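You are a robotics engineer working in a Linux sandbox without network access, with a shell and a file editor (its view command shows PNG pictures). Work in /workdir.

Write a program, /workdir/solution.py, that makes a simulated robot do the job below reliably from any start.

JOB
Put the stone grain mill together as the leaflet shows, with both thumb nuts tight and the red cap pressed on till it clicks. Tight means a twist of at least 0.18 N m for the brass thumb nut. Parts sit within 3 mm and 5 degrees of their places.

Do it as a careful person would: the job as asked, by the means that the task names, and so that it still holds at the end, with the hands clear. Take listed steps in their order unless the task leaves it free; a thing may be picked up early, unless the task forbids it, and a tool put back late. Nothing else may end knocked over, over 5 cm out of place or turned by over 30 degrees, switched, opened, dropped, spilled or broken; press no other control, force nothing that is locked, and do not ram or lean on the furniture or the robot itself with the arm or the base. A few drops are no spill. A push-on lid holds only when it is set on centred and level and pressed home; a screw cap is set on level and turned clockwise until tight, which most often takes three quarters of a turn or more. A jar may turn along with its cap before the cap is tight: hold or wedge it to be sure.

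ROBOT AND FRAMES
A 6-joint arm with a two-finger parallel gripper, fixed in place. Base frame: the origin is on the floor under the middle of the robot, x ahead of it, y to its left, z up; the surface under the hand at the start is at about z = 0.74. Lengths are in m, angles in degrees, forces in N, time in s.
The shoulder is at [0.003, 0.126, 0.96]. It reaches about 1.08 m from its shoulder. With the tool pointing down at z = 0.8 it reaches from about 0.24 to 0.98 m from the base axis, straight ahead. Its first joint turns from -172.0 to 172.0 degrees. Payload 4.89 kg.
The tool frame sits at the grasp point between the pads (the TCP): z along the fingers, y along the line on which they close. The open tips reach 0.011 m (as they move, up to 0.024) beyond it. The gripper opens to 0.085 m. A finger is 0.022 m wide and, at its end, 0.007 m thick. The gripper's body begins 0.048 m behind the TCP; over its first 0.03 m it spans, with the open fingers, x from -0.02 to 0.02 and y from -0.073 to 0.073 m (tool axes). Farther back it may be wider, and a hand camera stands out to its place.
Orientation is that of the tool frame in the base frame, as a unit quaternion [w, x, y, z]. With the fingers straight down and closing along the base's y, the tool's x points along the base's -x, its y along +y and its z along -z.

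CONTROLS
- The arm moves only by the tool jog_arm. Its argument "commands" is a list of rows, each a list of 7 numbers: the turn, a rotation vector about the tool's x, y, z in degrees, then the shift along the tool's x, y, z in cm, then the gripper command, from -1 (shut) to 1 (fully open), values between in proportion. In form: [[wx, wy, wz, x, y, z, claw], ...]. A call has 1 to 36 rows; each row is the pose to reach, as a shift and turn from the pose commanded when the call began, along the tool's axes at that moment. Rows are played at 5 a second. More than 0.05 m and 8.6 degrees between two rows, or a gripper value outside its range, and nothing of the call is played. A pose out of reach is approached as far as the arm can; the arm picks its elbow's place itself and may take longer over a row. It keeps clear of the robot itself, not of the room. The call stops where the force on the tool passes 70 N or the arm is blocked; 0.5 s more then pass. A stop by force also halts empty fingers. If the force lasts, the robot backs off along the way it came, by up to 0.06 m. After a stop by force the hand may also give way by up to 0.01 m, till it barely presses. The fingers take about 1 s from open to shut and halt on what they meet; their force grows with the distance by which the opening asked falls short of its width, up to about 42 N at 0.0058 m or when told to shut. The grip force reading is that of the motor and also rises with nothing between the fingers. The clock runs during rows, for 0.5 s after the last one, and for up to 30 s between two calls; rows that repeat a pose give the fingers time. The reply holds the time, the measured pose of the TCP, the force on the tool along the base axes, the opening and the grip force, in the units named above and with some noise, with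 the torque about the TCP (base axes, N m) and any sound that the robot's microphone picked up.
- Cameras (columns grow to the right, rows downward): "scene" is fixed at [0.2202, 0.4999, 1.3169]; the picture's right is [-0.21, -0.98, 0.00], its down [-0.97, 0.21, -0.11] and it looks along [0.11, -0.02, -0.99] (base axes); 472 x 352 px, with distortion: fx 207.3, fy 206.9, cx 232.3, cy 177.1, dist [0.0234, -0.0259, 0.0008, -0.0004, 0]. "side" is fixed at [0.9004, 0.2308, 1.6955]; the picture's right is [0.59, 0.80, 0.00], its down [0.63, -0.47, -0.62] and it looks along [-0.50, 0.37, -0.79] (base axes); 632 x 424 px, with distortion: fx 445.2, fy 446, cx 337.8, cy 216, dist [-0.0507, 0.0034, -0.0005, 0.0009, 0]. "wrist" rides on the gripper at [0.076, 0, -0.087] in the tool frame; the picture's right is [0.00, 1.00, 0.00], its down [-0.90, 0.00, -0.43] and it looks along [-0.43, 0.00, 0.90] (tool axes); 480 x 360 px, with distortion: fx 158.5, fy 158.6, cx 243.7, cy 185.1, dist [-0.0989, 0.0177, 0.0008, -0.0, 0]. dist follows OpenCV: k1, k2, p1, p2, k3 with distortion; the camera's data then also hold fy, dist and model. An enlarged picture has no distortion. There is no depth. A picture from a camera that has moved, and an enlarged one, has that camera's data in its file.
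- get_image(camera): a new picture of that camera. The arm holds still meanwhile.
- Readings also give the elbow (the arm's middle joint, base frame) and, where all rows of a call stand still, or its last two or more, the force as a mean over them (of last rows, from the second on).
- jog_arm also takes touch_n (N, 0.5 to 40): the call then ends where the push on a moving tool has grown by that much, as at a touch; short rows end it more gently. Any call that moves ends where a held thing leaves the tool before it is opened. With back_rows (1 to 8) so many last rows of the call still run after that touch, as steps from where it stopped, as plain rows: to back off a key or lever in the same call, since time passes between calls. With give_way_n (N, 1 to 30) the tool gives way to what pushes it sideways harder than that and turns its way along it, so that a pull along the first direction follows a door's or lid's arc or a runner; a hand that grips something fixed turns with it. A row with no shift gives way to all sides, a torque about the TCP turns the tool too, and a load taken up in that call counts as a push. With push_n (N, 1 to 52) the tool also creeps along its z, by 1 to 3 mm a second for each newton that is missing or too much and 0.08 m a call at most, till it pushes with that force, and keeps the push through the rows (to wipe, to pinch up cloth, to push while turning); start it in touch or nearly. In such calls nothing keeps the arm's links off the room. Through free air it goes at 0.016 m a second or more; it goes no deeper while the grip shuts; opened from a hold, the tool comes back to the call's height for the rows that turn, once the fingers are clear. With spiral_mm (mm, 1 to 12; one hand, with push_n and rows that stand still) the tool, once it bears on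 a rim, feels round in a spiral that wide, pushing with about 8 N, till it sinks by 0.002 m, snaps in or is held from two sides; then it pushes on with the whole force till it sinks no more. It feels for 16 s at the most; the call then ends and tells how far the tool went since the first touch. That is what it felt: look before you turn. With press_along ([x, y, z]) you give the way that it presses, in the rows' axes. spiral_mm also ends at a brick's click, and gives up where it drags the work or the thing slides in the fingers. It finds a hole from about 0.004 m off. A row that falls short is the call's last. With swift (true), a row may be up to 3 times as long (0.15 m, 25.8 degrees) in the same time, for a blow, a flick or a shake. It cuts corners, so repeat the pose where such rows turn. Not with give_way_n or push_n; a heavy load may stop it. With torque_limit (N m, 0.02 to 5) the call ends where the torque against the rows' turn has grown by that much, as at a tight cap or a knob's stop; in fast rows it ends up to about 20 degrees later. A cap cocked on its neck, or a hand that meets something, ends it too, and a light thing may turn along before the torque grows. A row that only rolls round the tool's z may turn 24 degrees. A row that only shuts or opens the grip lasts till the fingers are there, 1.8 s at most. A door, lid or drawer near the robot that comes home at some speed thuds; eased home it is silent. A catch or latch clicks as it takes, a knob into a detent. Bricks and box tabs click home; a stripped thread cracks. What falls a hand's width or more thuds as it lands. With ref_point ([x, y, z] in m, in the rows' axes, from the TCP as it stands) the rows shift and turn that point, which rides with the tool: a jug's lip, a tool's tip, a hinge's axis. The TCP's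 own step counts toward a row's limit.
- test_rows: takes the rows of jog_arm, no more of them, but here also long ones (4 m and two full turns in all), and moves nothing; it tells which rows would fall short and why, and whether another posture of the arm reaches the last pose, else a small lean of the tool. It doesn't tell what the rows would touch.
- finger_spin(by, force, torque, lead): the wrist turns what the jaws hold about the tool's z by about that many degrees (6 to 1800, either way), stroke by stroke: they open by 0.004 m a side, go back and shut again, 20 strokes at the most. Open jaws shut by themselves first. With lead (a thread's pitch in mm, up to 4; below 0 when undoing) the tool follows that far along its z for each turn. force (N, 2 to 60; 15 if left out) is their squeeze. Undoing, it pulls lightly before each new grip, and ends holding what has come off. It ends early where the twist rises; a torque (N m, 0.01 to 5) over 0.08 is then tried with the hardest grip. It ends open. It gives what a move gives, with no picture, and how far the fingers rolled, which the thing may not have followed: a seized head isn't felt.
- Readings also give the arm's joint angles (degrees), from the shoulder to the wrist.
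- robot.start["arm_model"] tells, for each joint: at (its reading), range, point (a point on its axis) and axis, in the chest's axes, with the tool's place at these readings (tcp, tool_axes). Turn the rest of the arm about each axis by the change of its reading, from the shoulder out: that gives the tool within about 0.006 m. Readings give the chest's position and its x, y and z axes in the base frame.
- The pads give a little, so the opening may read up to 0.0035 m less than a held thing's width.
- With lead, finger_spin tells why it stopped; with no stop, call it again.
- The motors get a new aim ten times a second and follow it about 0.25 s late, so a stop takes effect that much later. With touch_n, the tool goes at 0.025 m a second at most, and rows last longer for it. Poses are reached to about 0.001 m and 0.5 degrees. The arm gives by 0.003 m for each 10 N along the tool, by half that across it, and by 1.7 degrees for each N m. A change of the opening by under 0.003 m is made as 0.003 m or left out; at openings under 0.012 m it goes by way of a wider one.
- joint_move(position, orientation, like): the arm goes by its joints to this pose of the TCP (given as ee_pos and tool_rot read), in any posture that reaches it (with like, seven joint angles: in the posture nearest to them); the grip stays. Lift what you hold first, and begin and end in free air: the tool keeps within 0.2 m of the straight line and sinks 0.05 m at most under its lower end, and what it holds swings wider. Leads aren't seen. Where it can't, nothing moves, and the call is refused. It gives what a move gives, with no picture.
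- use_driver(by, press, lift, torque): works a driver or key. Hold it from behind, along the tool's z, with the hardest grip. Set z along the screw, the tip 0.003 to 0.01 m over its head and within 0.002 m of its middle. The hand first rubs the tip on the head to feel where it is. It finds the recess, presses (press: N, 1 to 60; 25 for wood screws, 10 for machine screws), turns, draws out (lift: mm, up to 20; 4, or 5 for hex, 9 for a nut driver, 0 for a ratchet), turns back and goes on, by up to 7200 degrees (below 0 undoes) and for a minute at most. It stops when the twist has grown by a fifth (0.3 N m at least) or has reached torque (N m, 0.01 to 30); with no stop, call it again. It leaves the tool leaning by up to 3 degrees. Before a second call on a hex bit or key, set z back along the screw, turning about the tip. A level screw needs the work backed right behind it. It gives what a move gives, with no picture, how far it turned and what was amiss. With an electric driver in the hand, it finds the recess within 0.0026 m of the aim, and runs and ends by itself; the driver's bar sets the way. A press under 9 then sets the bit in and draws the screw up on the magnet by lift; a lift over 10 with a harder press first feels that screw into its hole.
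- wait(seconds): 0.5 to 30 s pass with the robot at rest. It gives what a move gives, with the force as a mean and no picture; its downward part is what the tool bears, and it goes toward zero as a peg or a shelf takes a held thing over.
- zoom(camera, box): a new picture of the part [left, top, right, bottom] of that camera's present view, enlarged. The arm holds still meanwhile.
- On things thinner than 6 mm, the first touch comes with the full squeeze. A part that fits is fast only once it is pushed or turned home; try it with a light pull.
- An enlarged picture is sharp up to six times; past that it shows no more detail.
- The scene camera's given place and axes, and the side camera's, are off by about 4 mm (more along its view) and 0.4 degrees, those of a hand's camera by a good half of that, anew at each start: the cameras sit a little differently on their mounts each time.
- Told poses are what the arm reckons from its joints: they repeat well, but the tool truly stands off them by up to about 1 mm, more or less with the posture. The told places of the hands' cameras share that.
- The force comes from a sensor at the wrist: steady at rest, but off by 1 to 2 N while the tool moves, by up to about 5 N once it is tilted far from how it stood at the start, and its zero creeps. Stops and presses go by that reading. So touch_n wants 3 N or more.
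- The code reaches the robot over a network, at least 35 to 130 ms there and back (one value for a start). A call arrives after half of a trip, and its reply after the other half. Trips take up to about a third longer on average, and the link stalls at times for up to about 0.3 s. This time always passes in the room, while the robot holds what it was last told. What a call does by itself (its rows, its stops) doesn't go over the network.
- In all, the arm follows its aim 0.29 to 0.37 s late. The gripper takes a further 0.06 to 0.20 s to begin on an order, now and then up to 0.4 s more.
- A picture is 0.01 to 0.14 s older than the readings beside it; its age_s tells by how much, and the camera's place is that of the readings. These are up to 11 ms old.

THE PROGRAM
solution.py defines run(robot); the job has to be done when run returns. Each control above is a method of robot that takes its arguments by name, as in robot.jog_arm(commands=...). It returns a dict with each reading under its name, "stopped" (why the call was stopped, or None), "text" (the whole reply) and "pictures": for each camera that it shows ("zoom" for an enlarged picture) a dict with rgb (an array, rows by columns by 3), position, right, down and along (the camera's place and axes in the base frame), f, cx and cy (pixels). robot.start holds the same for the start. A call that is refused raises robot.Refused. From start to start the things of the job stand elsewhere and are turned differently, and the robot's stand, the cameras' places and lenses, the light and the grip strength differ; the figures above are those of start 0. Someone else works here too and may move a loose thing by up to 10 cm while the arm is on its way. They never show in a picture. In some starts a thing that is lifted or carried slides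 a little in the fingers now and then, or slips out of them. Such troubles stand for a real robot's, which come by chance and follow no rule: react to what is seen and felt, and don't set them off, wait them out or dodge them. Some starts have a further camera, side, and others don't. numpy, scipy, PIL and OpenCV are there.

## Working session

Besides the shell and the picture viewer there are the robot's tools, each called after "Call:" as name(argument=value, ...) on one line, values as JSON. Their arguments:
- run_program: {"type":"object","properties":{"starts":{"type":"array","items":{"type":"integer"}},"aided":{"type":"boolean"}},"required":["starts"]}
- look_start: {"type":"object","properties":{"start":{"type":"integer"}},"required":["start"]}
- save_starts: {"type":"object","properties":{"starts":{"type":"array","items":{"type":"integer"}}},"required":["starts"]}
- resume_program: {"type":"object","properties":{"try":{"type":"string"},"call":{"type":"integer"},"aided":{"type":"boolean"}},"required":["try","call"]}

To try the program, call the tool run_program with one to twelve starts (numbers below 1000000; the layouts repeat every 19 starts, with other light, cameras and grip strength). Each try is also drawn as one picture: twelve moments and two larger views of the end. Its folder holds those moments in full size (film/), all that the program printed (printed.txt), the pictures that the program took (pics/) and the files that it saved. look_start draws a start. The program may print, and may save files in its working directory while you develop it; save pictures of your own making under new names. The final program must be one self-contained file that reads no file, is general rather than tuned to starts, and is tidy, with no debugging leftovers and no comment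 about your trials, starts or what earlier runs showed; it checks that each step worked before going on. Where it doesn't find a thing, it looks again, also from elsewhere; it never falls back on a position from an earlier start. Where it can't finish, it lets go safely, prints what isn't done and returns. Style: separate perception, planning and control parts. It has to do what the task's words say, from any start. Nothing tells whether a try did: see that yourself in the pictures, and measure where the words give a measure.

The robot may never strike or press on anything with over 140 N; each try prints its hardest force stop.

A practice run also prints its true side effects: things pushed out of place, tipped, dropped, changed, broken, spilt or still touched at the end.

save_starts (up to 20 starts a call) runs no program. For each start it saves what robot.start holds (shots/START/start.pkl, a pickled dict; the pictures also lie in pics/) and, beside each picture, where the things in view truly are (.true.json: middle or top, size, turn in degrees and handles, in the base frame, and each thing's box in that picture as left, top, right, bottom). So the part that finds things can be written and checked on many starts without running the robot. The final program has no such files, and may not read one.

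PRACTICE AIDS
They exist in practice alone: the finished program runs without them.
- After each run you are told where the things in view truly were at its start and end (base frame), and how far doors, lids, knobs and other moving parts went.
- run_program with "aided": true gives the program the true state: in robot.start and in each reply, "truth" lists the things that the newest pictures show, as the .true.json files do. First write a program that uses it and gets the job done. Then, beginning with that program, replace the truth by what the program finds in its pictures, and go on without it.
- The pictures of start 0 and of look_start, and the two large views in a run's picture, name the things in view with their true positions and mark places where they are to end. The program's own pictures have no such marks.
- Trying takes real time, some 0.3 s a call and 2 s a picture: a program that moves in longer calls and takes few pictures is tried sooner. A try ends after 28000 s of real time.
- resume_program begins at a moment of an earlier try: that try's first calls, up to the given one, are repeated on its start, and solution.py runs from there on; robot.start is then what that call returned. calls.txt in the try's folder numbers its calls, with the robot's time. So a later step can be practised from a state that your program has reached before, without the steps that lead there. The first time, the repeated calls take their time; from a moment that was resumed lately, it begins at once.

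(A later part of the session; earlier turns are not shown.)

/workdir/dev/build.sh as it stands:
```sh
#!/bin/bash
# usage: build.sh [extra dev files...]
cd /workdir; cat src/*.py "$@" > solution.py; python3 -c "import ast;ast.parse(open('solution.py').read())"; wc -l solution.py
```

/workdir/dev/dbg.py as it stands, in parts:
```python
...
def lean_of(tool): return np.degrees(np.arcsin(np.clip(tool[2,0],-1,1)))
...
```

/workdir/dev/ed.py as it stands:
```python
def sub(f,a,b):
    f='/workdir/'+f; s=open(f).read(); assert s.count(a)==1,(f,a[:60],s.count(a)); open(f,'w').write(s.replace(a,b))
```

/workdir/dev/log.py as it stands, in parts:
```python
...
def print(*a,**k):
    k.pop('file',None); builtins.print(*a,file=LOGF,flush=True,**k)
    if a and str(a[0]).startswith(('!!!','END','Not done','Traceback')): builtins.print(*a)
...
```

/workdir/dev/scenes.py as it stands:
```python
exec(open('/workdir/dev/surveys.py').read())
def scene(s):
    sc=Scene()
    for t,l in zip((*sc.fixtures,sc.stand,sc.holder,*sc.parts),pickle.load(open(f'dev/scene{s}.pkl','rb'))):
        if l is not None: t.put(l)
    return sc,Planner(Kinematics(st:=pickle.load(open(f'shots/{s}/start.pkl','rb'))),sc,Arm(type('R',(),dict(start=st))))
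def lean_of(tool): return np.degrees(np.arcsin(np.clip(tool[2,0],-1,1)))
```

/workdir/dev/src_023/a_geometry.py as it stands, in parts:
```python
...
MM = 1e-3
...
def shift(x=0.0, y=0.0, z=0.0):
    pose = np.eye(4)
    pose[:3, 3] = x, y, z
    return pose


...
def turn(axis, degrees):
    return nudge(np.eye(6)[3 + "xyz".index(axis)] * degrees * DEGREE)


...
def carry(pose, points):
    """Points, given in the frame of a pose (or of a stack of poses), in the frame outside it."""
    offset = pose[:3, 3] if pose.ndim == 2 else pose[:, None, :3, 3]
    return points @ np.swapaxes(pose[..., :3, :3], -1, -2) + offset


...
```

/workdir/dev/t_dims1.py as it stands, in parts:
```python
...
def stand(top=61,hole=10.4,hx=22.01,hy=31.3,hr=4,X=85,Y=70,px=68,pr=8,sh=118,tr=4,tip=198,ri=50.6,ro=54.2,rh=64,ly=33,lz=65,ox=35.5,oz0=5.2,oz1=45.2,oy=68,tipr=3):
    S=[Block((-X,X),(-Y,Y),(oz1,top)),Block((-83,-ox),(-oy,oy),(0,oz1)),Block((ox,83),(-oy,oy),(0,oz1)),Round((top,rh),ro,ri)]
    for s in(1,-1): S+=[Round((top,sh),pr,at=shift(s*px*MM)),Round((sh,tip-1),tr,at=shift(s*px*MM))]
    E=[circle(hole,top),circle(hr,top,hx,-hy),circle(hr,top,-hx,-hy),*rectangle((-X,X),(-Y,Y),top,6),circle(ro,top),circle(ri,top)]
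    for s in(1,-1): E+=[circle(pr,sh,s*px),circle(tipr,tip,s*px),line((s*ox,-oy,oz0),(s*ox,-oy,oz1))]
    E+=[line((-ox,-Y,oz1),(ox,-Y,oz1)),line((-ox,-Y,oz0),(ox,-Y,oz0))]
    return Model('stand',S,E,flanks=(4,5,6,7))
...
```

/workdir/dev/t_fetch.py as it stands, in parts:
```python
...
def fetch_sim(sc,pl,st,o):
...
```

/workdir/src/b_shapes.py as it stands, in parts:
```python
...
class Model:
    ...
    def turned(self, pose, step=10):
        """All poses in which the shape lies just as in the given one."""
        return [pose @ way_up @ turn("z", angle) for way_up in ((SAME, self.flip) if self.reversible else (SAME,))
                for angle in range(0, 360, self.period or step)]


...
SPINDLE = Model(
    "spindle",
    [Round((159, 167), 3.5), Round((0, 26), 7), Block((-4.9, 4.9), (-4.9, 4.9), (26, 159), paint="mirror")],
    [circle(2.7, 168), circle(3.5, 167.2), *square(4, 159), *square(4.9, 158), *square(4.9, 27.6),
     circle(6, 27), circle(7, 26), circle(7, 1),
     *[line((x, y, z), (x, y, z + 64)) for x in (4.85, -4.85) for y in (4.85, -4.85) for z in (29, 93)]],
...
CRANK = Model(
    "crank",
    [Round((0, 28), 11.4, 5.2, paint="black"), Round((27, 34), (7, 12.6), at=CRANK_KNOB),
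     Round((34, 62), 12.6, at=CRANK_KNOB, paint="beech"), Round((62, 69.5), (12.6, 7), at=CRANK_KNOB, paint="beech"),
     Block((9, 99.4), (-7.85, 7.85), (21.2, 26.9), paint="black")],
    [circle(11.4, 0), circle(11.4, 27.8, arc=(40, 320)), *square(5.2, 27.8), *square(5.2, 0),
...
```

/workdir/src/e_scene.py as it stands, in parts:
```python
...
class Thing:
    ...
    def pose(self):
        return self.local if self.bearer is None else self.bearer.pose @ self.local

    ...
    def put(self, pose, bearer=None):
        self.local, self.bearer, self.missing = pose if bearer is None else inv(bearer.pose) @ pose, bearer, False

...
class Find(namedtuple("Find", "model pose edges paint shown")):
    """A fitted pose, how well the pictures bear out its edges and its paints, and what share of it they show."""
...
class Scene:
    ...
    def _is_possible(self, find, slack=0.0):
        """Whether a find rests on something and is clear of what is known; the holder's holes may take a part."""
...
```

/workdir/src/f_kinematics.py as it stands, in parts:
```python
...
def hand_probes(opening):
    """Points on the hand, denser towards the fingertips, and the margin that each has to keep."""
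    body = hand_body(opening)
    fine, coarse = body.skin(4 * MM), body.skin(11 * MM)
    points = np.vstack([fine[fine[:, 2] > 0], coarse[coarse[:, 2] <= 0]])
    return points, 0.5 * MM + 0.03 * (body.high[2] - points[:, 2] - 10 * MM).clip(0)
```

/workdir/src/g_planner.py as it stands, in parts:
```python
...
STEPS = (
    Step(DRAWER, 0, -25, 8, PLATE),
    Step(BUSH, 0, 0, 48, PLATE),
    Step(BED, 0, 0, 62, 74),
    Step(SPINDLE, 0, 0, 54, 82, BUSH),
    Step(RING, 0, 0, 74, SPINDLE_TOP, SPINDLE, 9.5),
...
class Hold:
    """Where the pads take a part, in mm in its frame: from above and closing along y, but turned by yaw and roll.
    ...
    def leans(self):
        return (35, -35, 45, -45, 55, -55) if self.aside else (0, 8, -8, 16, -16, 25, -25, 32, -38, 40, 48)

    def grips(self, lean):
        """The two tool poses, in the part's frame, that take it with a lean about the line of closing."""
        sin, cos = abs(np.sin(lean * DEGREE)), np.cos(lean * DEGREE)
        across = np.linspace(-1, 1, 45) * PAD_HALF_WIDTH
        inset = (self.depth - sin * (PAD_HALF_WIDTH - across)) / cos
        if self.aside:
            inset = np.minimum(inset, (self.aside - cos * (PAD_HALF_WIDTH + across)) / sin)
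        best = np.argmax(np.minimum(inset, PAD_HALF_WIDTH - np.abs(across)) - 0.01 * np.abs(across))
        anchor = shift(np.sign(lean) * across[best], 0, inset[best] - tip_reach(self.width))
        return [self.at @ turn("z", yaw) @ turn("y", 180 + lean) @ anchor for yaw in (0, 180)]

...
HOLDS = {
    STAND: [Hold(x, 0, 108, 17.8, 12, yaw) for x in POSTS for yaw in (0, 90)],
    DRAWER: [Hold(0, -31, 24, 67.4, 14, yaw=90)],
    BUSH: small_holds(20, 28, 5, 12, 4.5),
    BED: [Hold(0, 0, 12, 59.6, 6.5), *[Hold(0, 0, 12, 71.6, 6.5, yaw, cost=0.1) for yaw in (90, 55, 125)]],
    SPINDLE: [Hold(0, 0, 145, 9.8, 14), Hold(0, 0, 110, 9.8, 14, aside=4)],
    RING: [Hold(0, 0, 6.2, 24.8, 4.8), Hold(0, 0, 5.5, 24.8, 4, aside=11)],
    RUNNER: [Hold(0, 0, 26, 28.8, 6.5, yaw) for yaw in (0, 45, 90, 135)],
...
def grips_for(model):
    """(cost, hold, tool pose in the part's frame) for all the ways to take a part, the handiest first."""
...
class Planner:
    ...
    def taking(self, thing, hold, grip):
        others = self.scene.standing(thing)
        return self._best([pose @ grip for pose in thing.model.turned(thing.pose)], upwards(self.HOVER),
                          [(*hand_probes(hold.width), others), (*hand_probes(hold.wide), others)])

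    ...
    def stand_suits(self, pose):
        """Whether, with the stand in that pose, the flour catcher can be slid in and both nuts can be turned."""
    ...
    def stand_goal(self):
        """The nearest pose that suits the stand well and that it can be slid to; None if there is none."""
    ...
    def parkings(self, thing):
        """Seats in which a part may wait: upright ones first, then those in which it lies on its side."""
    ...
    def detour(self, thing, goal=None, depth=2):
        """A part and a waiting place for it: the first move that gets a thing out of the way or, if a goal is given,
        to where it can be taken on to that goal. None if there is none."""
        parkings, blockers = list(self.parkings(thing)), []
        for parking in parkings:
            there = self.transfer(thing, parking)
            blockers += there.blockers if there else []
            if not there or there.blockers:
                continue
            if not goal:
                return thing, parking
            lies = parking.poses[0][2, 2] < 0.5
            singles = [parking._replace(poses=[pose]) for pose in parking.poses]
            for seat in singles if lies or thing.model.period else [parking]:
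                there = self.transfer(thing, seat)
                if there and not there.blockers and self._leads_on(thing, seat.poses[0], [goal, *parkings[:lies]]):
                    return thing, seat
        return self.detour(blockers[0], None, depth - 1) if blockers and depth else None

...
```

```bash
cd /workdir && python3 - <<'E'
exec(open('/workdir/dev/ed.py').read())
sub('src/g_planner.py','''            lies = parking.poses[0][2, 2] < 0.5
''','''            lies = parking.poses[0][2, 2] < 0.5
            goals = [goal, parkings[0]] if lies else [goal]
''')
sub('src/g_planner.py','seat.poses[0], [goal, *parkings[:lies]]):','seat.poses[0], goals):')
E
cat > dev/t_fallen.py <<'E'
exec(open('/workdir/dev/t_fetch.py').read())
rng=np.random.default_rng(int(sys.argv[1]))
for st in dict((s.model,s) for s in STEPS).values():
    for ri,rest in enumerate(st.model.rests):
        if ri==0 and st.model is not CRANK: continue
        for k in range(2):
            s=rng.integers(19);sc,pl=scene(s)
            if not pl.stand_suits(sc.stand.pose): sc.stand.put(pl.stand_goal())
            for p in STEPS[:STEPS.index(st)]: [t for t in sc.loose if t.model is p.model][0].put(sc.stand.pose@p.place,sc.stand)
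            th=[t for t in sc.loose if t.model is st.model][0]
            for t in sc.loose:
                if t.model is st.model and t is not th: t.put(sc.stand.pose@shift(68*MM,0,st.z*MM),sc.stand)
            th.missing=True
            while True:
                P=sc.board.pose@shift(rng.uniform(-.35,.35),rng.uniform(-.15,.15))@turn('z',rng.uniform(0,360))@rest
                if sc._is_possible(Find(st.model,P,1,1,1)): break
            th.put(P);o=[];t0=time.time();fetch_sim(sc,pl,st,o);print(st.model.name,ri,'L%d'%s,'%.0fs'%(time.time()-t0),*o,flush=True)
E
export OMP_NUM_THREADS=1; (python3 dev/t_fetch.py 4 5 6 7 8 9 11 12 13 14 15 16 17 18 > /tmp/a.txt 2>&1 &  timeout 560 python3 dev/t_fallen.py 1 > /tmp/b.txt 2>&1; wait); sed 's/bush.*bar /../' /tmp/a.txt; cat /tmp/b.txt
```

```text
4 11s catc 0.4/-8, ..0.4/-0, nut 0.1/-0, nut 0.2/8, [park crank hold3 lean 9 cost 0.8 moved 174 z 11 tilt 87 1s], cran 1.3/35h1, cap 0.2/-0
5 11s catc 0.7/8, ..0.3/0, nut 0.1/0, nut 0.1/0, [park crank hold1 lean -52 cost 1.1 moved 217 z 5 tilt 0 0s], cran 0.3/-0, cap 0.2/-0
6 8s [park casing hold0 lean -0 cost 0.0 moved 297 z 0 tilt 0 0s], catc 0.5/-8, ..0.7/-16, nut 0.1/0, nut 0.4/16, cran 0.9/35h1, cap 0.2/-0
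7 9s catc 1.0/-0, ..0.4/-0, nut 0.1/-0, nut 0.1/-0, cran 0.6/-0, cap 0.2/-0
8 11s [park casing hold0 lean -0 cost 0.0 moved 418 z 0 tilt 0 0s], catc 0.4/-8, ..0.4/-0, nut 0.1/0, nut 0.2/0, [park crank hold5 lean 1 cost 0.6 moved 60 z 11 tilt 87 1s], cran 1.4/55h1, cap 0.3/-0
9 9s stand [14.  0. 14.], catc 0.7/-8, ..0.3/0, nut 0.1/0, nut 0.1/0, cran 0.7/-0, cap 0.2/-0
11 9s catc 0.5/0, ..0.4/0, nut 0.1/0, nut 0.2/0, [park crank hold5 lean 1 cost 0.6 moved 344 z 11 tilt 87 1s], cran 1.2/45h1, cap 0.2/-0
12 10s catc 1.1/-16, ..0.4/0, nut 0.1/0, nut 0.2/0, [park crank hold1 lean -42 cost 1.3 moved 192 z 4 tilt 0 2s], cran 0.4/-0, cap 0.4/-0
13 11s catc 0.7/-8, ..0.3/0, nut 0.1/0, nut 0.2/0, [park crank hold3 lean 1 cost 1.0 moved 214 z 11 tilt 87 1s], cran 1.7/55h1, cap 0.2/-0
14 9s catc 0.5/-8, ..0.4/-0, nut 0.0/-0, nut 0.2/-0, cran 0.8/-8, cap 0.3/-0
15 9s [park sleeve hold0 lean -0 cost 0.1 moved 142 z -0 tilt 0 0s], catc 0.6/-0, ..0.3/0, nut 0.1/0, nut 0.1/0, cran 0.9/35h1, cap 0.2/-0
16 10s catc 0.4/-8, ..0.3/0, nut 0.1/0, nut 0.2/0, cran 0.5/-0, cap 0.2/-0
17 10s [park sleeve hold0 lean -0 cost 0.0 moved 40 z -0 tilt 0 0s], catc 0.7/-8, ..0.2/-0, nut 0.1/-0, nut 0.1/-0, cran 0.7/-0, cap 0.4/16
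18 10s catc 0.8/-0, ..0.4/-0, nut 0.3/8, nut 0.4/16, [park crank hold5 lean -0 cost 0.8 moved 154 z 11 tilt 87 1s], [park crank hold1 lean -42 cost 1.2 moved 167 z 5 tilt 0 1s], cran 0.5/-0, cap 0.2/-0
bronze bush 1 L8 1s [park sleeve hold0 lean -0 cost 0.0 moved 452 z 0 tilt 0 0s] bush 1.4/35h1
bronze bush 1 L9 0s bush 1.5/48
bronze bush 2 L4 5s [park bronze bush hold2 lean 45 cost 1.5 moved 37 z 14 tilt 90 5s] bush 1.7/55h1
bronze bush 2 L7 7s [park bronze bush hold2 lean -45 cost 1.9 moved 244 z 14 tilt 90 6s] bush 2.0/55h1
spindle 1 L0 0s spin STUCK(0s)
spindle 1 L14 0s spin STUCK(0s)
spindle 2 L17 0s spin STUCK(0s)
spindle 2 L5 0s spin 1.0/55h1
spindle 3 L6 0s spin STUCK(0s)
spindle 3 L11 0s spin STUCK(0s)
white ring 1 L6 0s ring 1.6/45h1
white ring 1 L15 0s ring 2.0/-45h1
casing 1 L12 1s casi 1.0/48
casing 1 L16 1s casi 1.0/40
hopper 1 L7 0s hopp 0.6/40
hopper 1 L15 0s hopp 0.6/40
sleeve 1 L0 0s slee 1.5/55h1
sleeve 1 L9 0s slee STUCK(0s)
thumb nut 1 L5 0s nut 1.2/48
thumb nut 1 L4 0s nut 1.2/45h1
thumb nut 2 L14 8s [park thumb nut hold2 lean 45 cost 1.5 moved 86 z 14 tilt 90 8s] nut 1.2/48
thumb nut 2 L3 8s [park thumb nut hold2 lean -55 cost 2.4 moved 17 z 14 tilt 90 8s] nut 1.2/35h1
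crank 0 L14 0s cran 0.1/-0
crank 0 L7 0s cran 0.1/-0
crank 1 L5 1s [park crank hold1 lean -52 cost 1.1 moved 377 z 5 tilt 0 0s] cran 0.3/-0
crank 1 L6 0s cran 1.0/35h1
crank 2 L17 1s [park crank hold4 lean -0 cost 0.6 moved 245 z 11 tilt 87 1s] cran 1.4/35h1
crank 2 L4 1s cran STUCK(1s)
red cap 1 L10 0s cap 1.3/45h1
red cap 1 L8 0s cap 1.4/55h1
red cap 2 L2 11s [park red cap hold2 lean 55 cost 1.9 moved 176 z 12 tilt 90 10s] cap 1.3/45h1
red cap 2 L18 9s [park red cap hold2 lean 55 cost 1.9 moved 39 z 12 tilt 90 9s] cap 1.2/35h1
```

```bash
cd /workdir && cat > /tmp/t.py <<'E'
exec(open('/workdir/dev/t_fetch.py').read())
sc,pl=scene(0);st=STEPS[3]
for p in STEPS[:3]: [t for t in sc.loose if t.model is p.model][0].put(sc.stand.pose@p.place,sc.stand)
th=sc.parts[3]
print([(round(c,2),HOLDS[SPINDLE].index(h),round(lean_of(g))) for c,h,g in grips_for(SPINDLE)])
for yaw in range(0,360,45):
    P=sc.board.pose@shift(-.2,-.12)@turn('z',yaw)@SPINDLE.rests[1]@shift(z=-.1);th.put(P)
    print(yaw,[round(pl.taking(th,h,g).cost,1) for c,h,g in grips_for(SPINDLE) if h.aside])
h=HOLDS[SPINDLE][1]
for lean in h.leans:
    g=h.grips(lean)[0]
    for P in SPINDLE.turned(SPINDLE.rests[1]):
        T=P@g
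        if abs(T[2,1])<.25 and T[2,2]<-.5:
            pts,m=hand_probes(h.wide);z=carry(T,pts)[:,2]-m;print(lean,T[2,2],z.min()*1e3,pts[z.argmin()]*1e3)
E
python3 /tmp/t.py
```

```text
[(0.0, 0, 0), (0.08, 0, 8), (0.16, 0, -8), (0.16, 0, 16), (0.25, 0, 25), (0.32, 0, -16), (0.32, 0, 32), (0.4, 0, 40), (0.48, 0, 48), (0.5, 0, -25), (0.65, 1, 35), (0.75, 1, 45), (0.76, 0, -38), (0.85, 1, 55), (1.0, 1, -35), (1.2, 1, -45), (1.4, 1, -55)]
0 [inf, inf, inf, inf, inf, inf]
45 [inf, inf, inf, inf, inf, inf]
90 [inf, np.float64(5.0), np.float64(0.4), np.float64(0.3), np.float64(0.3), np.float64(0.3)]
135 [inf, inf, inf, inf, inf, inf]
180 [inf, np.float64(1.2), np.float64(0.5), np.float64(0.3), np.float64(0.3), np.float64(0.3)]
225 [inf, np.float64(0.3), np.float64(0.3), np.float64(0.3), np.float64(0.3), np.float64(0.3)]
270 [inf, np.float64(0.4), np.float64(0.4), np.float64(0.5), np.float64(0.4), np.float64(0.4)]
315 [inf, inf, inf, inf, inf, inf]
35 -0.5591929034707469 -6.556061651423831 [ 88.16 -13.   -82.31]
-35 -0.5591929034707466 0.7501430762852616 [-11.    11.5   24.21]
45 -0.6946583704589973 0.7517845065663675 [11.   11.5  24.21]
-45 -0.6946583704589974 0.7517845065663675 [-11.    15.25  24.21]
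55 -0.8090169943749472 0.8975148636150431 [11.   11.5  24.21]
-55 -0.8090169943749473 0.8975148636150431 [-11.    11.5   24.21]
```

```bash
cd /workdir && python3 - <<'E'
exec(open('/workdir/dev/ed.py').read())
sub('src/g_planner.py','''        return (35, -35, 45, -45, 55, -55) if self.aside else (0, 8, -8, 16, -16, 25, -25, 32, -38, 40, 48)''','''        if self.aside:
            return 35, -35, 45, -45, 55, -55, 70, -70, 85, -85
        return 0, 8, -8, 16, -16, 25, -25, 32, -38, 40, 48''')
sub('dev/t_fallen.py',"for k in range(2):","for k in range(1 if ri==2 and st.model.period==0 else 5):")
sub('dev/t_fallen.py',"print(st.model.name,ri,'L%d'%s,","print(st.model.name,ri,'L%d'%s,'d%.0f'%(norm((P-sc.stand.pose)[:2,3])*1e3),")
E
export OMP_NUM_THREADS=1; (timeout 560 python3 dev/t_fallen.py 2 > /tmp/a.txt 2>&1 &  timeout 560 python3 dev/t_fallen.py 3 > /tmp/b.txt 2>&1; wait); cat /tmp/a.txt /tmp/b.txt | grep -E 'STUCK|LOOP|Error'; cat /tmp/a.txt /tmp/b.txt | wc -l;  grep -E '^spindle' /tmp/a.txt | cut -c1-220
```

```text
bronze bush 1 L1 d101 2s bush STUCK(2s)
spindle 1 L18 d347 0s spin STUCK(0s)
spindle 1 L3 d353 4s spin STUCK(4s)
spindle 2 L9 d297 0s spin STUCK(0s)
spindle 3 L10 d182 0s spin STUCK(0s)
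thumb nut 1 L5 d111 4s nut STUCK(4s)
crank 1 L10 d317 0s cran STUCK(0s)
crank 2 L15 d285 1s cran STUCK(1s)
spindle 1 L3 d309 0s spin STUCK(0s)
spindle 1 L17 d187 0s spin STUCK(0s)
spindle 1 L16 d131 0s spin STUCK(0s)
spindle 2 L0 d140 0s spin STUCK(0s)
spindle 3 L18 d236 0s spin STUCK(0s)
spindle 3 L5 d102 0s spin STUCK(0s)
hopper 1 L16 d393 0s hopp STUCK(0s)
hopper 1 L14 d326 0s hopp STUCK(0s)
136
spindle 1 L18 d347 0s spin STUCK(0s)
spindle 1 L3 d353 4s spin STUCK(4s)
spindle 1 L14 d258 0s spin 1.3/35h1
spindle 1 L7 d278 0s spin 0.6/32
spindle 1 L16 d109 0s spin 1.4/55h1
spindle 2 L15 d143 0s spin 0.4/16
spindle 2 L14 d358 0s spin 0.4/16
spindle 2 L5 d260 0s [park spindle hold1 lean 15 cost 1.7 moved 236 z 7 tilt 91 0s] spin 1.3/45h1
spindle 2 L9 d297 0s spin STUCK(0s)
spindle 2 L2 d113 0s spin 1.1/48
spindle 3 L16 d236 0s spin 1.1/55h1
spindle 3 L2 d323 1s [park spindle hold1 lean -40 cost 1.7 moved 164 z 7 tilt 91 0s] spin 1.7/55h1
spindle 3 L0 d123 0s spin 1.7/-55h1
spindle 3 L7 d300 0s [park spindle hold1 lean -25 cost 2.3 moved 87 z 7 tilt 91 0s] spin 1.3/45h1
spindle 3 L10 d182 0s spin STUCK(0s)
```

```bash
cd /workdir && python3 - <<'E'
exec(open('/workdir/dev/ed.py').read())
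sub('src/g_planner.py','''    SPINDLE: [Hold(0, 0, 145, 9.8, 14), Hold(0, 0, 110, 9.8, 14, aside=4)],''','''    SPINDLE: [Hold(0, 0, 145, 9.8, 14),
              *[Hold(0, 0, z, 9.8, 14, aside=4, cost=abs(z - 110) / 100) for z in (110, 145, 75, 45)]],''')
E
dev/build.sh dev/log.py
```

```text
2418 solution.py
```

Call:
run_program(starts=[57,61,66,67,68,70,75,62], aided=true)

```text
start 57: the program ran to its end; ended at 1762 s after 758 calls; force stops 0; side effects: none; picture: runs/026_start57/film.png
truly, at the start (base frame, m): beech mill stand middle [0.369, 0.494, 0.851], turned 177.0 degrees; bronze bush middle [0.223, 0.62, 0.765], turned -113.0 degrees; flat-sided bed stone middle [-0.025, 0.505, 0.762], turned 0.0 degrees; steel spindle middle [-0.008, 0.62, 0.84], turned 0.0 degrees; white spacer ring middle [0.017, 0.368, 0.756], turned 167.0 degrees; round runner stone middle [0.09, 0.505, 0.768], turned 0.0 degrees; beech casing middle [0.52, 0.595, 0.781], turned 0.0 degrees; copper hopper middle [0.691, 0.593, 0.778], turned -80.0 degrees; dark bridge bar middle [0.547, 0.341, 0.758], turned 179.0 degrees; black crank middle [0.094, 0.62, 0.789], turned 0.0 degrees; flour catcher middle [0.216, 0.361, 0.77], turned 179.0 degrees; black sleeve middle [0.308, 0.382, 0.777], turned 83.0 degrees; black sleeve middle [0.388, 0.593, 0.777], turned 47.0 degrees; brass thumb nut middle [0.351, 0.353, 0.759], turned 159.0 degrees; brass thumb nut middle [0.604, 0.499, 0.759], turned 165.0 degrees; red spindle cap middle [0.511, 0.4, 0.759], turned -58.0 degrees
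truly, at the end (base frame, m): beech mill stand middle [0.369, 0.494, 0.851], turned 177.0 degrees; bronze bush middle [0.369, 0.494, 0.813], turned -111.0 degrees; flat-sided bed stone middle [0.37, 0.494, 0.824], turned -3.0 degrees; steel spindle middle [0.369, 0.494, 0.89], turned -3.0 degrees; white spacer ring middle [0.369, 0.494, 0.83], turned -176.0 degrees; round runner stone middle [0.37, 0.494, 0.851], turned -3.0 degrees; beech casing middle [0.371, 0.494, 0.843], turned -4.0 degrees; copper hopper middle [0.371, 0.494, 0.892], turned -87.0 degrees; dark bridge bar middle [0.37, 0.494, 0.93], turned 177.0 degrees; black crank middle [0.323, 0.497, 0.969], turned 177.0 degrees; flour catcher middle [0.372, 0.528, 0.778], turned 177.0 degrees; black sleeve middle [0.436, 0.491, 0.899], turned 73.0 degrees; black sleeve middle [0.301, 0.498, 0.899], turned 57.0 degrees; brass thumb nut middle [0.437, 0.49, 0.943], turned 125.0 degrees; brass thumb nut middle [0.301, 0.497, 0.943], turned 138.0 degrees; red spindle cap middle [0.369, 0.495, 0.973], turned -61.0 degrees
!!! SETBACK the white ring can't be brought to its place #239
!!! SETBACK the white ring can't be brought to its place #240
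!!! SETBACK the white ring isn't where it was #262
!!! SETBACK the fingers missed the hopper #396
END real 1346 s, cpu 149, sim 1762 s, calls 758

start 61: the program ran to its end; ended at 724 s after 272 calls; force stops 0; side effects: none; picture: runs/026_start61/film.png
truly, at the start (base frame, m): beech mill stand middle [0.482, 0.404, 0.851], turned -97.0 degrees; bronze bush middle [0.345, 0.61, 0.765], turned 86.0 degrees; flat-sided bed stone middle [0.125, 0.505, 0.762], turned 0.0 degrees; steel spindle middle [0.142, 0.62, 0.84], turned 0.0 degrees; white spacer ring middle [0.096, 0.386, 0.756], turned 110.0 degrees; round runner stone middle [0.24, 0.505, 0.768], turned 0.0 degrees; beech casing middle [0.683, 0.616, 0.781], turned -122.0 degrees; copper hopper middle [0.85, 0.622, 0.778], turned -92.0 degrees; dark bridge bar middle [0.74, 0.485, 0.758], turned 0.0 degrees; black crank middle [0.471, 0.564, 0.764], turned 45.0 degrees; flour catcher middle [0.302, 0.352, 0.77], turned 79.0 degrees; black sleeve middle [0.622, 0.499, 0.777], turned -71.0 degrees; black sleeve middle [0.584, 0.523, 0.777], turned -8.0 degrees; brass thumb nut middle [0.829, 0.357, 0.759], turned -81.0 degrees; brass thumb nut middle [0.607, 0.434, 0.759], turned -90.0 degrees; red spindle cap middle [0.759, 0.337, 0.759], turned 27.0 degrees
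truly, at the end (base frame, m): beech mill stand middle [0.482, 0.404, 0.851], turned -97.0 degrees; bronze bush middle [0.483, 0.404, 0.813], turned 78.0 degrees; flat-sided bed stone middle [0.482, 0.404, 0.824], turned -98.0 degrees; steel spindle middle [0.483, 0.404, 0.89], turned -8.0 degrees; white spacer ring middle [0.483, 0.404, 0.83], turned 161.0 degrees; round runner stone middle [0.24, 0.505, 0.768], turned 0.0 degrees; beech casing middle [0.683, 0.616, 0.781], turned -122.0 degrees; copper hopper middle [0.85, 0.622, 0.778], turned -92.0 degrees; dark bridge bar middle [0.74, 0.485, 0.758], turned 0.0 degrees; black crank middle [0.471, 0.564, 0.764], turned 45.0 degrees; flour catcher middle [0.448, 0.409, 0.778], turned -97.0 degrees; black sleeve middle [0.622, 0.499, 0.777], turned -71.0 degrees; black sleeve middle [0.584, 0.523, 0.777], turned -8.0 degrees; brass thumb nut middle [0.829, 0.357, 0.759], turned -81.0 degrees; brass thumb nut middle [0.607, 0.434, 0.759], turned -90.0 degrees; red spindle cap middle [0.759, 0.337, 0.759], turned 27.0 degrees
!!! SETBACK the part has slipped out of the fingers #99
!!! SETBACK the white ring isn't seen in its place #257
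!!! SETBACK no way is found to bring the white ring to its place #264
!!! SETBACK no way is found to bring the white ring to its place #265
!!! SETBACK no way is found to bring the white ring to its place #266
!!! SETBACK no way is found to bring the white ring to its place #267
!!! SETBACK no way is found to bring the white ring to its place #268
!!! SETBACK no way is found to bring the white ring to its place #269
Not done: white ring, runner stone, casing, hopper, sleeve, sleeve, bridge bar, thumb nut, thumb nut, crank, red cap; no way is found to bring the white ring to its place.
!!! SETBACK no way is found to bring the white ring to its place #270
END real 701 s, cpu 258, sim 724 s, calls 272

start 66: the program ran to its end; ended at 1849 s after 836 calls; force stops 0; side effects: none; picture: runs/026_start66/film.png
truly, at the start (base frame, m): beech mill stand middle [0.355, 0.72, 0.851], turned -94.0 degrees; bronze bush middle [0.368, 0.587, 0.765], turned -102.0 degrees; flat-sided bed stone middle [0.025, 0.655, 0.762], turned 0.0 degrees; steel spindle middle [0.042, 0.77, 0.84], turned 0.0 degrees; white spacer ring middle [0.024, 0.552, 0.756], turned 80.0 degrees; round runner stone middle [0.14, 0.655, 0.768], turned 0.0 degrees; beech casing middle [0.57, 0.745, 0.781], turned 0.0 degrees; copper hopper middle [0.759, 0.748, 0.778], turned -115.0 degrees; dark bridge bar middle [0.58, 0.503, 0.758], turned 179.0 degrees; black crank middle [0.144, 0.77, 0.789], turned 0.0 degrees; flour catcher middle [0.235, 0.507, 0.77], turned -121.0 degrees; black sleeve middle [0.475, 0.773, 0.777], turned -44.0 degrees; black sleeve middle [0.424, 0.59, 0.777], turned -68.0 degrees; brass thumb nut middle [0.727, 0.585, 0.759], turned -151.0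 degrees; brass thumb nut middle [0.409, 0.505, 0.759], turned -168.0 degrees; red spindle cap middle [0.611, 0.623, 0.759], turned -174.0 degrees
truly, at the end (base frame, m): beech mill stand middle [0.349, 0.706, 0.851], turned -85.0 degrees; bronze bush middle [0.35, 0.706, 0.813], turned 148.0 degrees; flat-sided bed stone middle [0.35, 0.707, 0.824], turned 95.0 degrees; steel spindle middle [0.349, 0.706, 0.89], turned 4.0 degrees; white spacer ring middle [0.349, 0.706, 0.83], turned 128.0 degrees; round runner stone middle [0.35, 0.706, 0.851], turned 93.0 degrees; beech casing middle [0.35, 0.706, 0.843], turned 12.0 degrees; copper hopper middle [0.351, 0.707, 0.892], turned -112.0 degrees; dark bridge bar middle [0.349, 0.706, 0.93], turned -85.0 degrees; black crank middle [0.352, 0.66, 0.969], turned -86.0 degrees; flour catcher middle [0.315, 0.703, 0.778], turned -85.0 degrees; black sleeve middle [0.355, 0.639, 0.899], turned -50.0 degrees; black sleeve middle [0.343, 0.774, 0.899], turned -56.0 degrees; brass thumb nut middle [0.343, 0.774, 0.943], turned 174.0 degrees; brass thumb nut middle [0.355, 0.638, 0.943], turned 167.0 degrees; red spindle cap middle [0.349, 0.705, 0.973], turned -174.0 degrees
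!!! SETBACK the flour catcher doesn't go in #127
!!! SETBACK things aren't where they were #308
!!! SETBACK the crank isn't seen in its place #758
END real 1429 s, cpu 173, sim 1849 s, calls 836

start 67: the program ran to its end; ended at 1761 s after 795 calls; force stops 0; side effects: none; picture: runs/026_start67/film.png
truly, at the start (base frame, m): beech mill stand middle [0.503, 0.733, 0.851], turned 11.0 degrees; bronze bush middle [0.337, 0.721, 0.765], turned 174.0 degrees; flat-sided bed stone middle [0.125, 0.655, 0.762], turned 0.0 degrees; steel spindle middle [0.142, 0.77, 0.84], turned 0.0 degrees; white spacer ring middle [0.098, 0.533, 0.756], turned 57.0 degrees; round runner stone middle [0.24, 0.655, 0.768], turned 0.0 degrees; beech casing middle [0.688, 0.748, 0.781], turned 12.0 degrees; copper hopper middle [0.854, 0.695, 0.778], turned -95.0 degrees; dark bridge bar middle [0.705, 0.659, 0.758], turned -178.0 degrees; black crank middle [0.244, 0.77, 0.789], turned 0.0 degrees; flour catcher middle [0.367, 0.501, 0.77], turned 23.0 degrees; black sleeve middle [0.847, 0.489, 0.777], turned -15.0 degrees; black sleeve middle [0.412, 0.609, 0.777], turned 138.0 degrees; brass thumb nut middle [0.586, 0.487, 0.759], turned -78.0 degrees; brass thumb nut middle [0.671, 0.508, 0.759], turned -6.0 degrees; red spindle cap middle [0.523, 0.516, 0.759], turned 84.0 degrees
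truly, at the end (base frame, m): beech mill stand middle [0.483, 0.697, 0.851], turned -7.0 degrees; bronze bush middle [0.483, 0.698, 0.813], turned -178.0 degrees; flat-sided bed stone middle [0.484, 0.698, 0.824], turned -6.0 degrees; steel spindle middle [0.484, 0.697, 0.89], turned -8.0 degrees; white spacer ring middle [0.483, 0.698, 0.83], turned 32.0 degrees; round runner stone middle [0.483, 0.698, 0.851], turned -8.0 degrees; beech casing middle [0.483, 0.697, 0.843], turned 18.0 degrees; copper hopper middle [0.484, 0.697, 0.892], turned -48.0 degrees; dark bridge bar middle [0.484, 0.697, 0.93], turned 173.0 degrees; black crank middle [0.53, 0.691, 0.969], turned -8.0 degrees; flour catcher middle [0.479, 0.664, 0.778], turned -7.0 degrees; black sleeve middle [0.416, 0.705, 0.899], turned 85.0 degrees; black sleeve middle [0.55, 0.69, 0.899], turned 141.0 degrees; brass thumb nut middle [0.551, 0.689, 0.943], turned -105.0 degrees; brass thumb nut middle [0.416, 0.705, 0.943], turned -41.0 degrees; red spindle cap middle [0.484, 0.697, 0.973], turned 83.0 degrees
!!! SETBACK the flour catcher doesn't go in #106
!!! SETBACK the flour catcher isn't seen in its place #144
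!!! SETBACK the flour catcher isn't seen in its place #150
!!! SETBACK the flour catcher isn't seen in its place #156
!!! SETBACK the white ring can't be brought to its place #302
!!! SETBACK the white ring can't be brought to its place #303
!!! SETBACK the white ring isn't where it was #324
END real 1379 s, cpu 134, sim 1761 s, calls 795

start 68: the program ran to its end; ended at 1526 s after 666 calls; force stops 0; side effects: none; picture: runs/026_start68/film.png
truly, at the start (base frame, m): beech mill stand middle [0.405, 0.65, 0.851], turned 178.0 degrees; bronze bush middle [0.589, 0.56, 0.765], turned -56.0 degrees; flat-sided bed stone middle [0.096, 0.484, 0.762], turned 170.0 degrees; steel spindle middle [0.142, 0.72, 0.84], turned 0.0 degrees; white spacer ring middle [0.17, 0.493, 0.756], turned 97.0 degrees; round runner stone middle [0.24, 0.605, 0.768], turned 0.0 degrees; beech casing middle [0.603, 0.464, 0.781], turned -102.0 degrees; copper hopper middle [0.844, 0.694, 0.778], turned 129.0 degrees; dark bridge bar middle [0.74, 0.585, 0.758], turned 0.0 degrees; black crank middle [0.425, 0.526, 0.764], turned -167.0 degrees; flour catcher middle [0.338, 0.441, 0.77], turned -89.0 degrees; black sleeve middle [0.851, 0.462, 0.777], turned -98.0 degrees; black sleeve middle [0.473, 0.436, 0.777], turned 165.0 degrees; brass thumb nut middle [0.645, 0.682, 0.759], turned 39.0 degrees; brass thumb nut middle [0.62, 0.607, 0.759], turned 179.0 degrees; red spindle cap middle [0.421, 0.462, 0.759], turned -153.0 degrees
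truly, at the end (base frame, m): beech mill stand middle [0.405, 0.65, 0.851], turned 178.0 degrees; bronze bush middle [0.405, 0.649, 0.813], turned -55.0 degrees; flat-sided bed stone middle [0.405, 0.65, 0.824], turned 177.0 degrees; steel spindle middle [0.405, 0.649, 0.89], turned -2.0 degrees; white spacer ring middle [0.404, 0.649, 0.83], turned 54.0 degrees; round runner stone middle [0.405, 0.649, 0.851], turned -2.0 degrees; beech casing middle [0.405, 0.649, 0.843], turned -105.0 degrees; copper hopper middle [0.406, 0.649, 0.892], turned 173.0 degrees; dark bridge bar middle [0.406, 0.649, 0.93], turned -2.0 degrees; black crank middle [0.359, 0.651, 0.97], turned 178.0 degrees; flour catcher middle [0.406, 0.684, 0.778], turned 178.0 degrees; black sleeve middle [0.474, 0.647, 0.899], turned -99.0 degrees; black sleeve middle [0.337, 0.651, 0.899], turned 157.0 degrees; brass thumb nut middle [0.473, 0.647, 0.943], turned 9.0 degrees; brass thumb nut middle [0.337, 0.652, 0.943], turned 156.0 degrees; red spindle cap middle [0.405, 0.65, 0.973], turned -155.0 degrees
END real 1169 s, cpu 105, sim 1526 s, calls 666

start 70: the program ran to its end; ended at 1464 s after 597 calls; force stops 0; side effects: none; picture: runs/026_start70/film.png
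truly, at the start (base frame, m): beech mill stand middle [0.332, 0.534, 0.851], turned -178.0 degrees; bronze bush middle [0.266, 0.425, 0.765], turned -85.0 degrees; flat-sided bed stone middle [-0.021, 0.366, 0.762], turned -155.0 degrees; steel spindle middle [-0.008, 0.62, 0.84], turned 0.0 degrees; white spacer ring middle [0.049, 0.366, 0.756], turned -89.0 degrees; round runner stone middle [0.09, 0.505, 0.768], turned 0.0 degrees; beech casing middle [0.671, 0.587, 0.781], turned 93.0 degrees; copper hopper middle [0.678, 0.378, 0.778], turned 81.0 degrees; dark bridge bar middle [0.59, 0.485, 0.758], turned 0.0 degrees; black crank middle [0.144, 0.666, 0.758], turned -9.0 degrees; flour catcher middle [0.158, 0.341, 0.77], turned -101.0 degrees; black sleeve middle [0.525, 0.572, 0.777], turned -106.0 degrees; black sleeve middle [0.277, 0.353, 0.777], turned -64.0 degrees; brass thumb nut middle [0.357, 0.411, 0.759], turned 81.0 degrees; brass thumb nut middle [0.566, 0.396, 0.759], turned -179.0 degrees; red spindle cap middle [0.501, 0.405, 0.759], turned -176.0 degrees
truly, at the end (base frame, m): beech mill stand middle [0.332, 0.534, 0.851], turned -178.0 degrees; bronze bush middle [0.332, 0.534, 0.813], turned -95.0 degrees; flat-sided bed stone middle [0.332, 0.533, 0.824], turned -178.0 degrees; steel spindle middle [0.332, 0.533, 0.89], turned 3.0 degrees; white spacer ring middle [0.332, 0.533, 0.83], turned 110.0 degrees; round runner stone middle [0.333, 0.533, 0.851], turned 3.0 degrees; beech casing middle [0.333, 0.535, 0.843], turned 92.0 degrees; copper hopper middle [0.334, 0.536, 0.892], turned 80.0 degrees; dark bridge bar middle [0.333, 0.534, 0.93], turned 2.0 degrees; black crank middle [0.144, 0.666, 0.758], turned -9.0 degrees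; flour catcher middle [0.331, 0.568, 0.778], turned -178.0 degrees; black sleeve middle [0.263, 0.531, 0.899], turned -110.0 degrees; black sleeve middle [0.4, 0.536, 0.899], turned -66.0 degrees; brass thumb nut middle [0.4, 0.537, 0.943], turned 47.0 degrees; brass thumb nut middle [0.264, 0.531, 0.943], turned 157.0 degrees; red spindle cap middle [0.501, 0.405, 0.759], turned -176.0 degrees
!!! SETBACK the flour catcher isn't where it was #43
!!! SETBACK no way is found to bring the crank to its place #588
!!! SETBACK no way is found to bring the crank to its place #589
!!! SETBACK no way is found to bring the crank to its place #590
!!! SETBACK no way is found to bring the crank to its place #591
!!! SETBACK no way is found to bring the crank to its place #592
!!! SETBACK no way is found to bring the crank to its place #593
!!! SETBACK no way is found to bring the crank to its place #594
Not done: crank, red cap; no way is found to bring the crank to its place.
!!! SETBACK no way is found to bring the crank to its place #595
END real 1170 s, cpu 114, sim 1464 s, calls 597

start 75: the program ran to its end; ended at 1598 s after 678 calls; force stops 0; side effects: none; picture: runs/026_start75/film.png
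truly, at the start (base frame, m): beech mill stand middle [0.403, 0.68, 0.851], turned 22.0 degrees; bronze bush middle [0.164, 0.525, 0.765], turned 140.0 degrees; flat-sided bed stone middle [0.025, 0.655, 0.762], turned 0.0 degrees; steel spindle middle [0.042, 0.77, 0.84], turned 0.0 degrees; white spacer ring middle [0.067, 0.558, 0.756], turned -167.0 degrees; round runner stone middle [0.14, 0.655, 0.768], turned 0.0 degrees; beech casing middle [0.57, 0.745, 0.781], turned 0.0 degrees; copper hopper middle [0.718, 0.76, 0.778], turned 18.0 degrees; dark bridge bar middle [0.64, 0.635, 0.758], turned 0.0 degrees; black crank middle [0.259, 0.731, 0.764], turned 132.0 degrees; flour catcher middle [0.301, 0.535, 0.77], turned 90.0 degrees; black sleeve middle [0.626, 0.671, 0.777], turned -82.0 degrees; black sleeve middle [0.637, 0.572, 0.777], turned -166.0 degrees; brass thumb nut middle [0.763, 0.588, 0.759], turned -104.0 degrees; brass thumb nut middle [0.754, 0.635, 0.759], turned 114.0 degrees; red spindle cap middle [0.432, 0.494, 0.759], turned 107.0 degrees
truly, at the end (base frame, m): beech mill stand middle [0.403, 0.68, 0.851], turned 22.0 degrees; bronze bush middle [0.404, 0.679, 0.813], turned 135.0 degrees; flat-sided bed stone middle [0.404, 0.68, 0.824], turned 23.0 degrees; steel spindle middle [0.403, 0.679, 0.89], turned 22.0 degrees; white spacer ring middle [0.403, 0.679, 0.83], turned 175.0 degrees; round runner stone middle [0.403, 0.679, 0.851], turned -158.0 degrees; beech casing middle [0.404, 0.679, 0.843], turned -7.0 degrees; copper hopper middle [0.403, 0.679, 0.892], turned 29.0 degrees; dark bridge bar middle [0.403, 0.68, 0.93], turned 23.0 degrees; black crank middle [0.074, 0.824, 0.778], turned 125.0 degrees; flour catcher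 middle [0.416, 0.647, 0.778], turned 22.0 degrees; black sleeve middle [0.34, 0.653, 0.899], turned -81.0 degrees; black sleeve middle [0.466, 0.706, 0.899], turned -167.0 degrees; brass thumb nut middle [0.466, 0.706, 0.943], turned -125.0 degrees; brass thumb nut middle [0.341, 0.654, 0.943], turned 95.0 degrees; red spindle cap middle [0.432, 0.494, 0.759], turned 107.0 degrees
!!! SETBACK the crank isn't where it was #649
!!! SETBACK no way is found to bring the crank to its place #670
!!! SETBACK no way is found to bring the crank to its place #671
!!! SETBACK no way is found to bring the crank to its place #672
!!! SETBACK no way is found to bring the crank to its place #673
!!! SETBACK no way is found to bring the crank to its place #674
!!! SETBACK no way is found to bring the crank to its place #675
Not done: crank, red cap; no way is found to bring the crank to its place.
!!! SETBACK no way is found to bring the crank to its place #676
END real 1200 s, cpu 118, sim 1598 s, calls 678

start 62: the program ran to its end; ended at 1619 s after 713 calls; force stops 0; side effects: none; picture: runs/026_start62/film.png
truly, at the start (base frame, m): beech mill stand middle [0.43, 0.57, 0.851], turned 0.0 degrees; bronze bush middle [0.547, 0.481, 0.765], turned -27.0 degrees; flat-sided bed stone middle [0.075, 0.505, 0.762], turned 0.0 degrees; steel spindle middle [0.092, 0.62, 0.84], turned 0.0 degrees; white spacer ring middle [0.135, 0.394, 0.756], turned 157.0 degrees; round runner stone middle [0.19, 0.505, 0.768], turned 0.0 degrees; beech casing middle [0.61, 0.585, 0.781], turned -125.0 degrees; copper hopper middle [0.791, 0.606, 0.778], turned 165.0 degrees; dark bridge bar middle [0.69, 0.485, 0.758], turned 0.0 degrees; black crank middle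 [0.269, 0.432, 0.764], turned -96.0 degrees; flour catcher middle [0.394, 0.406, 0.77], turned 132.0 degrees; black sleeve middle [0.79, 0.439, 0.777], turned -12.0 degrees; black sleeve middle [0.808, 0.384, 0.777], turned 95.0 degrees; brass thumb nut middle [0.744, 0.439, 0.759], turned 13.0 degrees; brass thumb nut middle [0.656, 0.442, 0.759], turned 98.0 degrees; red spindle cap middle [0.642, 0.341, 0.759], turned -167.0 degrees
truly, at the end (base frame, m): beech mill stand middle [0.43, 0.57, 0.851], turned 0.0 degrees; bronze bush middle [0.43, 0.57, 0.813], turned -35.0 degrees; flat-sided bed stone middle [0.43, 0.571, 0.824], turned -1.0 degrees; steel spindle middle [0.43, 0.57, 0.89], turned -2.0 degrees; white spacer ring middle [0.43, 0.57, 0.83], turned 19.0 degrees; round runner stone middle [0.43, 0.57, 0.851], turned -2.0 degrees; beech casing middle [0.43, 0.571, 0.843], turned -125.0 degrees; copper hopper middle [0.431, 0.571, 0.892], turned -177.0 degrees; dark bridge bar middle [0.43, 0.571, 0.93], turned 0.0 degrees; black crank middle [0.477, 0.57, 0.969], turned -2.0 degrees; flour catcher middle [0.43, 0.537, 0.778], turned 0.0 degrees; black sleeve middle [0.362, 0.57, 0.899], turned -3.0 degrees; black sleeve middle [0.498, 0.57, 0.899], turned 114.0 degrees; brass thumb nut middle [0.362, 0.57, 0.943], turned -21.0 degrees; brass thumb nut middle [0.498, 0.57, 0.943], turned 72.0 degrees; red spindle cap middle [0.431, 0.571, 0.973], turned -165.0 degrees
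!!! SETBACK the runner stone isn't where it was #243
END real 1238 s, cpu 112, sim 1619 s, calls 713
```

```bash
cd /workdir; ls; ls runs | tail -12; wc -l src/*.py; cat dev/build.sh
```

```text
all_truth.txt
dev
m1.png
m2.png
m3.png
pics
runs
shots
solution.py
src
start0
023_start48
023_start56
024_start47
025_start40
026_start57
026_start61
026_start62
026_start66
026_start67
026_start68
026_start70
026_start75
    10 src/0_head.py
   202 src/a_geometry.py
   210 src/b_shapes.py
   221 src/c_vision.py
   158 src/d_search.py
   315 src/e_scene.py
   110 src/f_kinematics.py
   486 src/g_planner.py
   109 src/h_arm.py
   262 src/i_worker.py
   216 src/j_job.py
  2299 total
#!/bin/bash
# usage: build.sh [extra dev files...]
cd /workdir; cat src/*.py "$@" > solution.py; python3 -c "import ast;ast.parse(open('solution.py').read())"; wc -l solution.py
```

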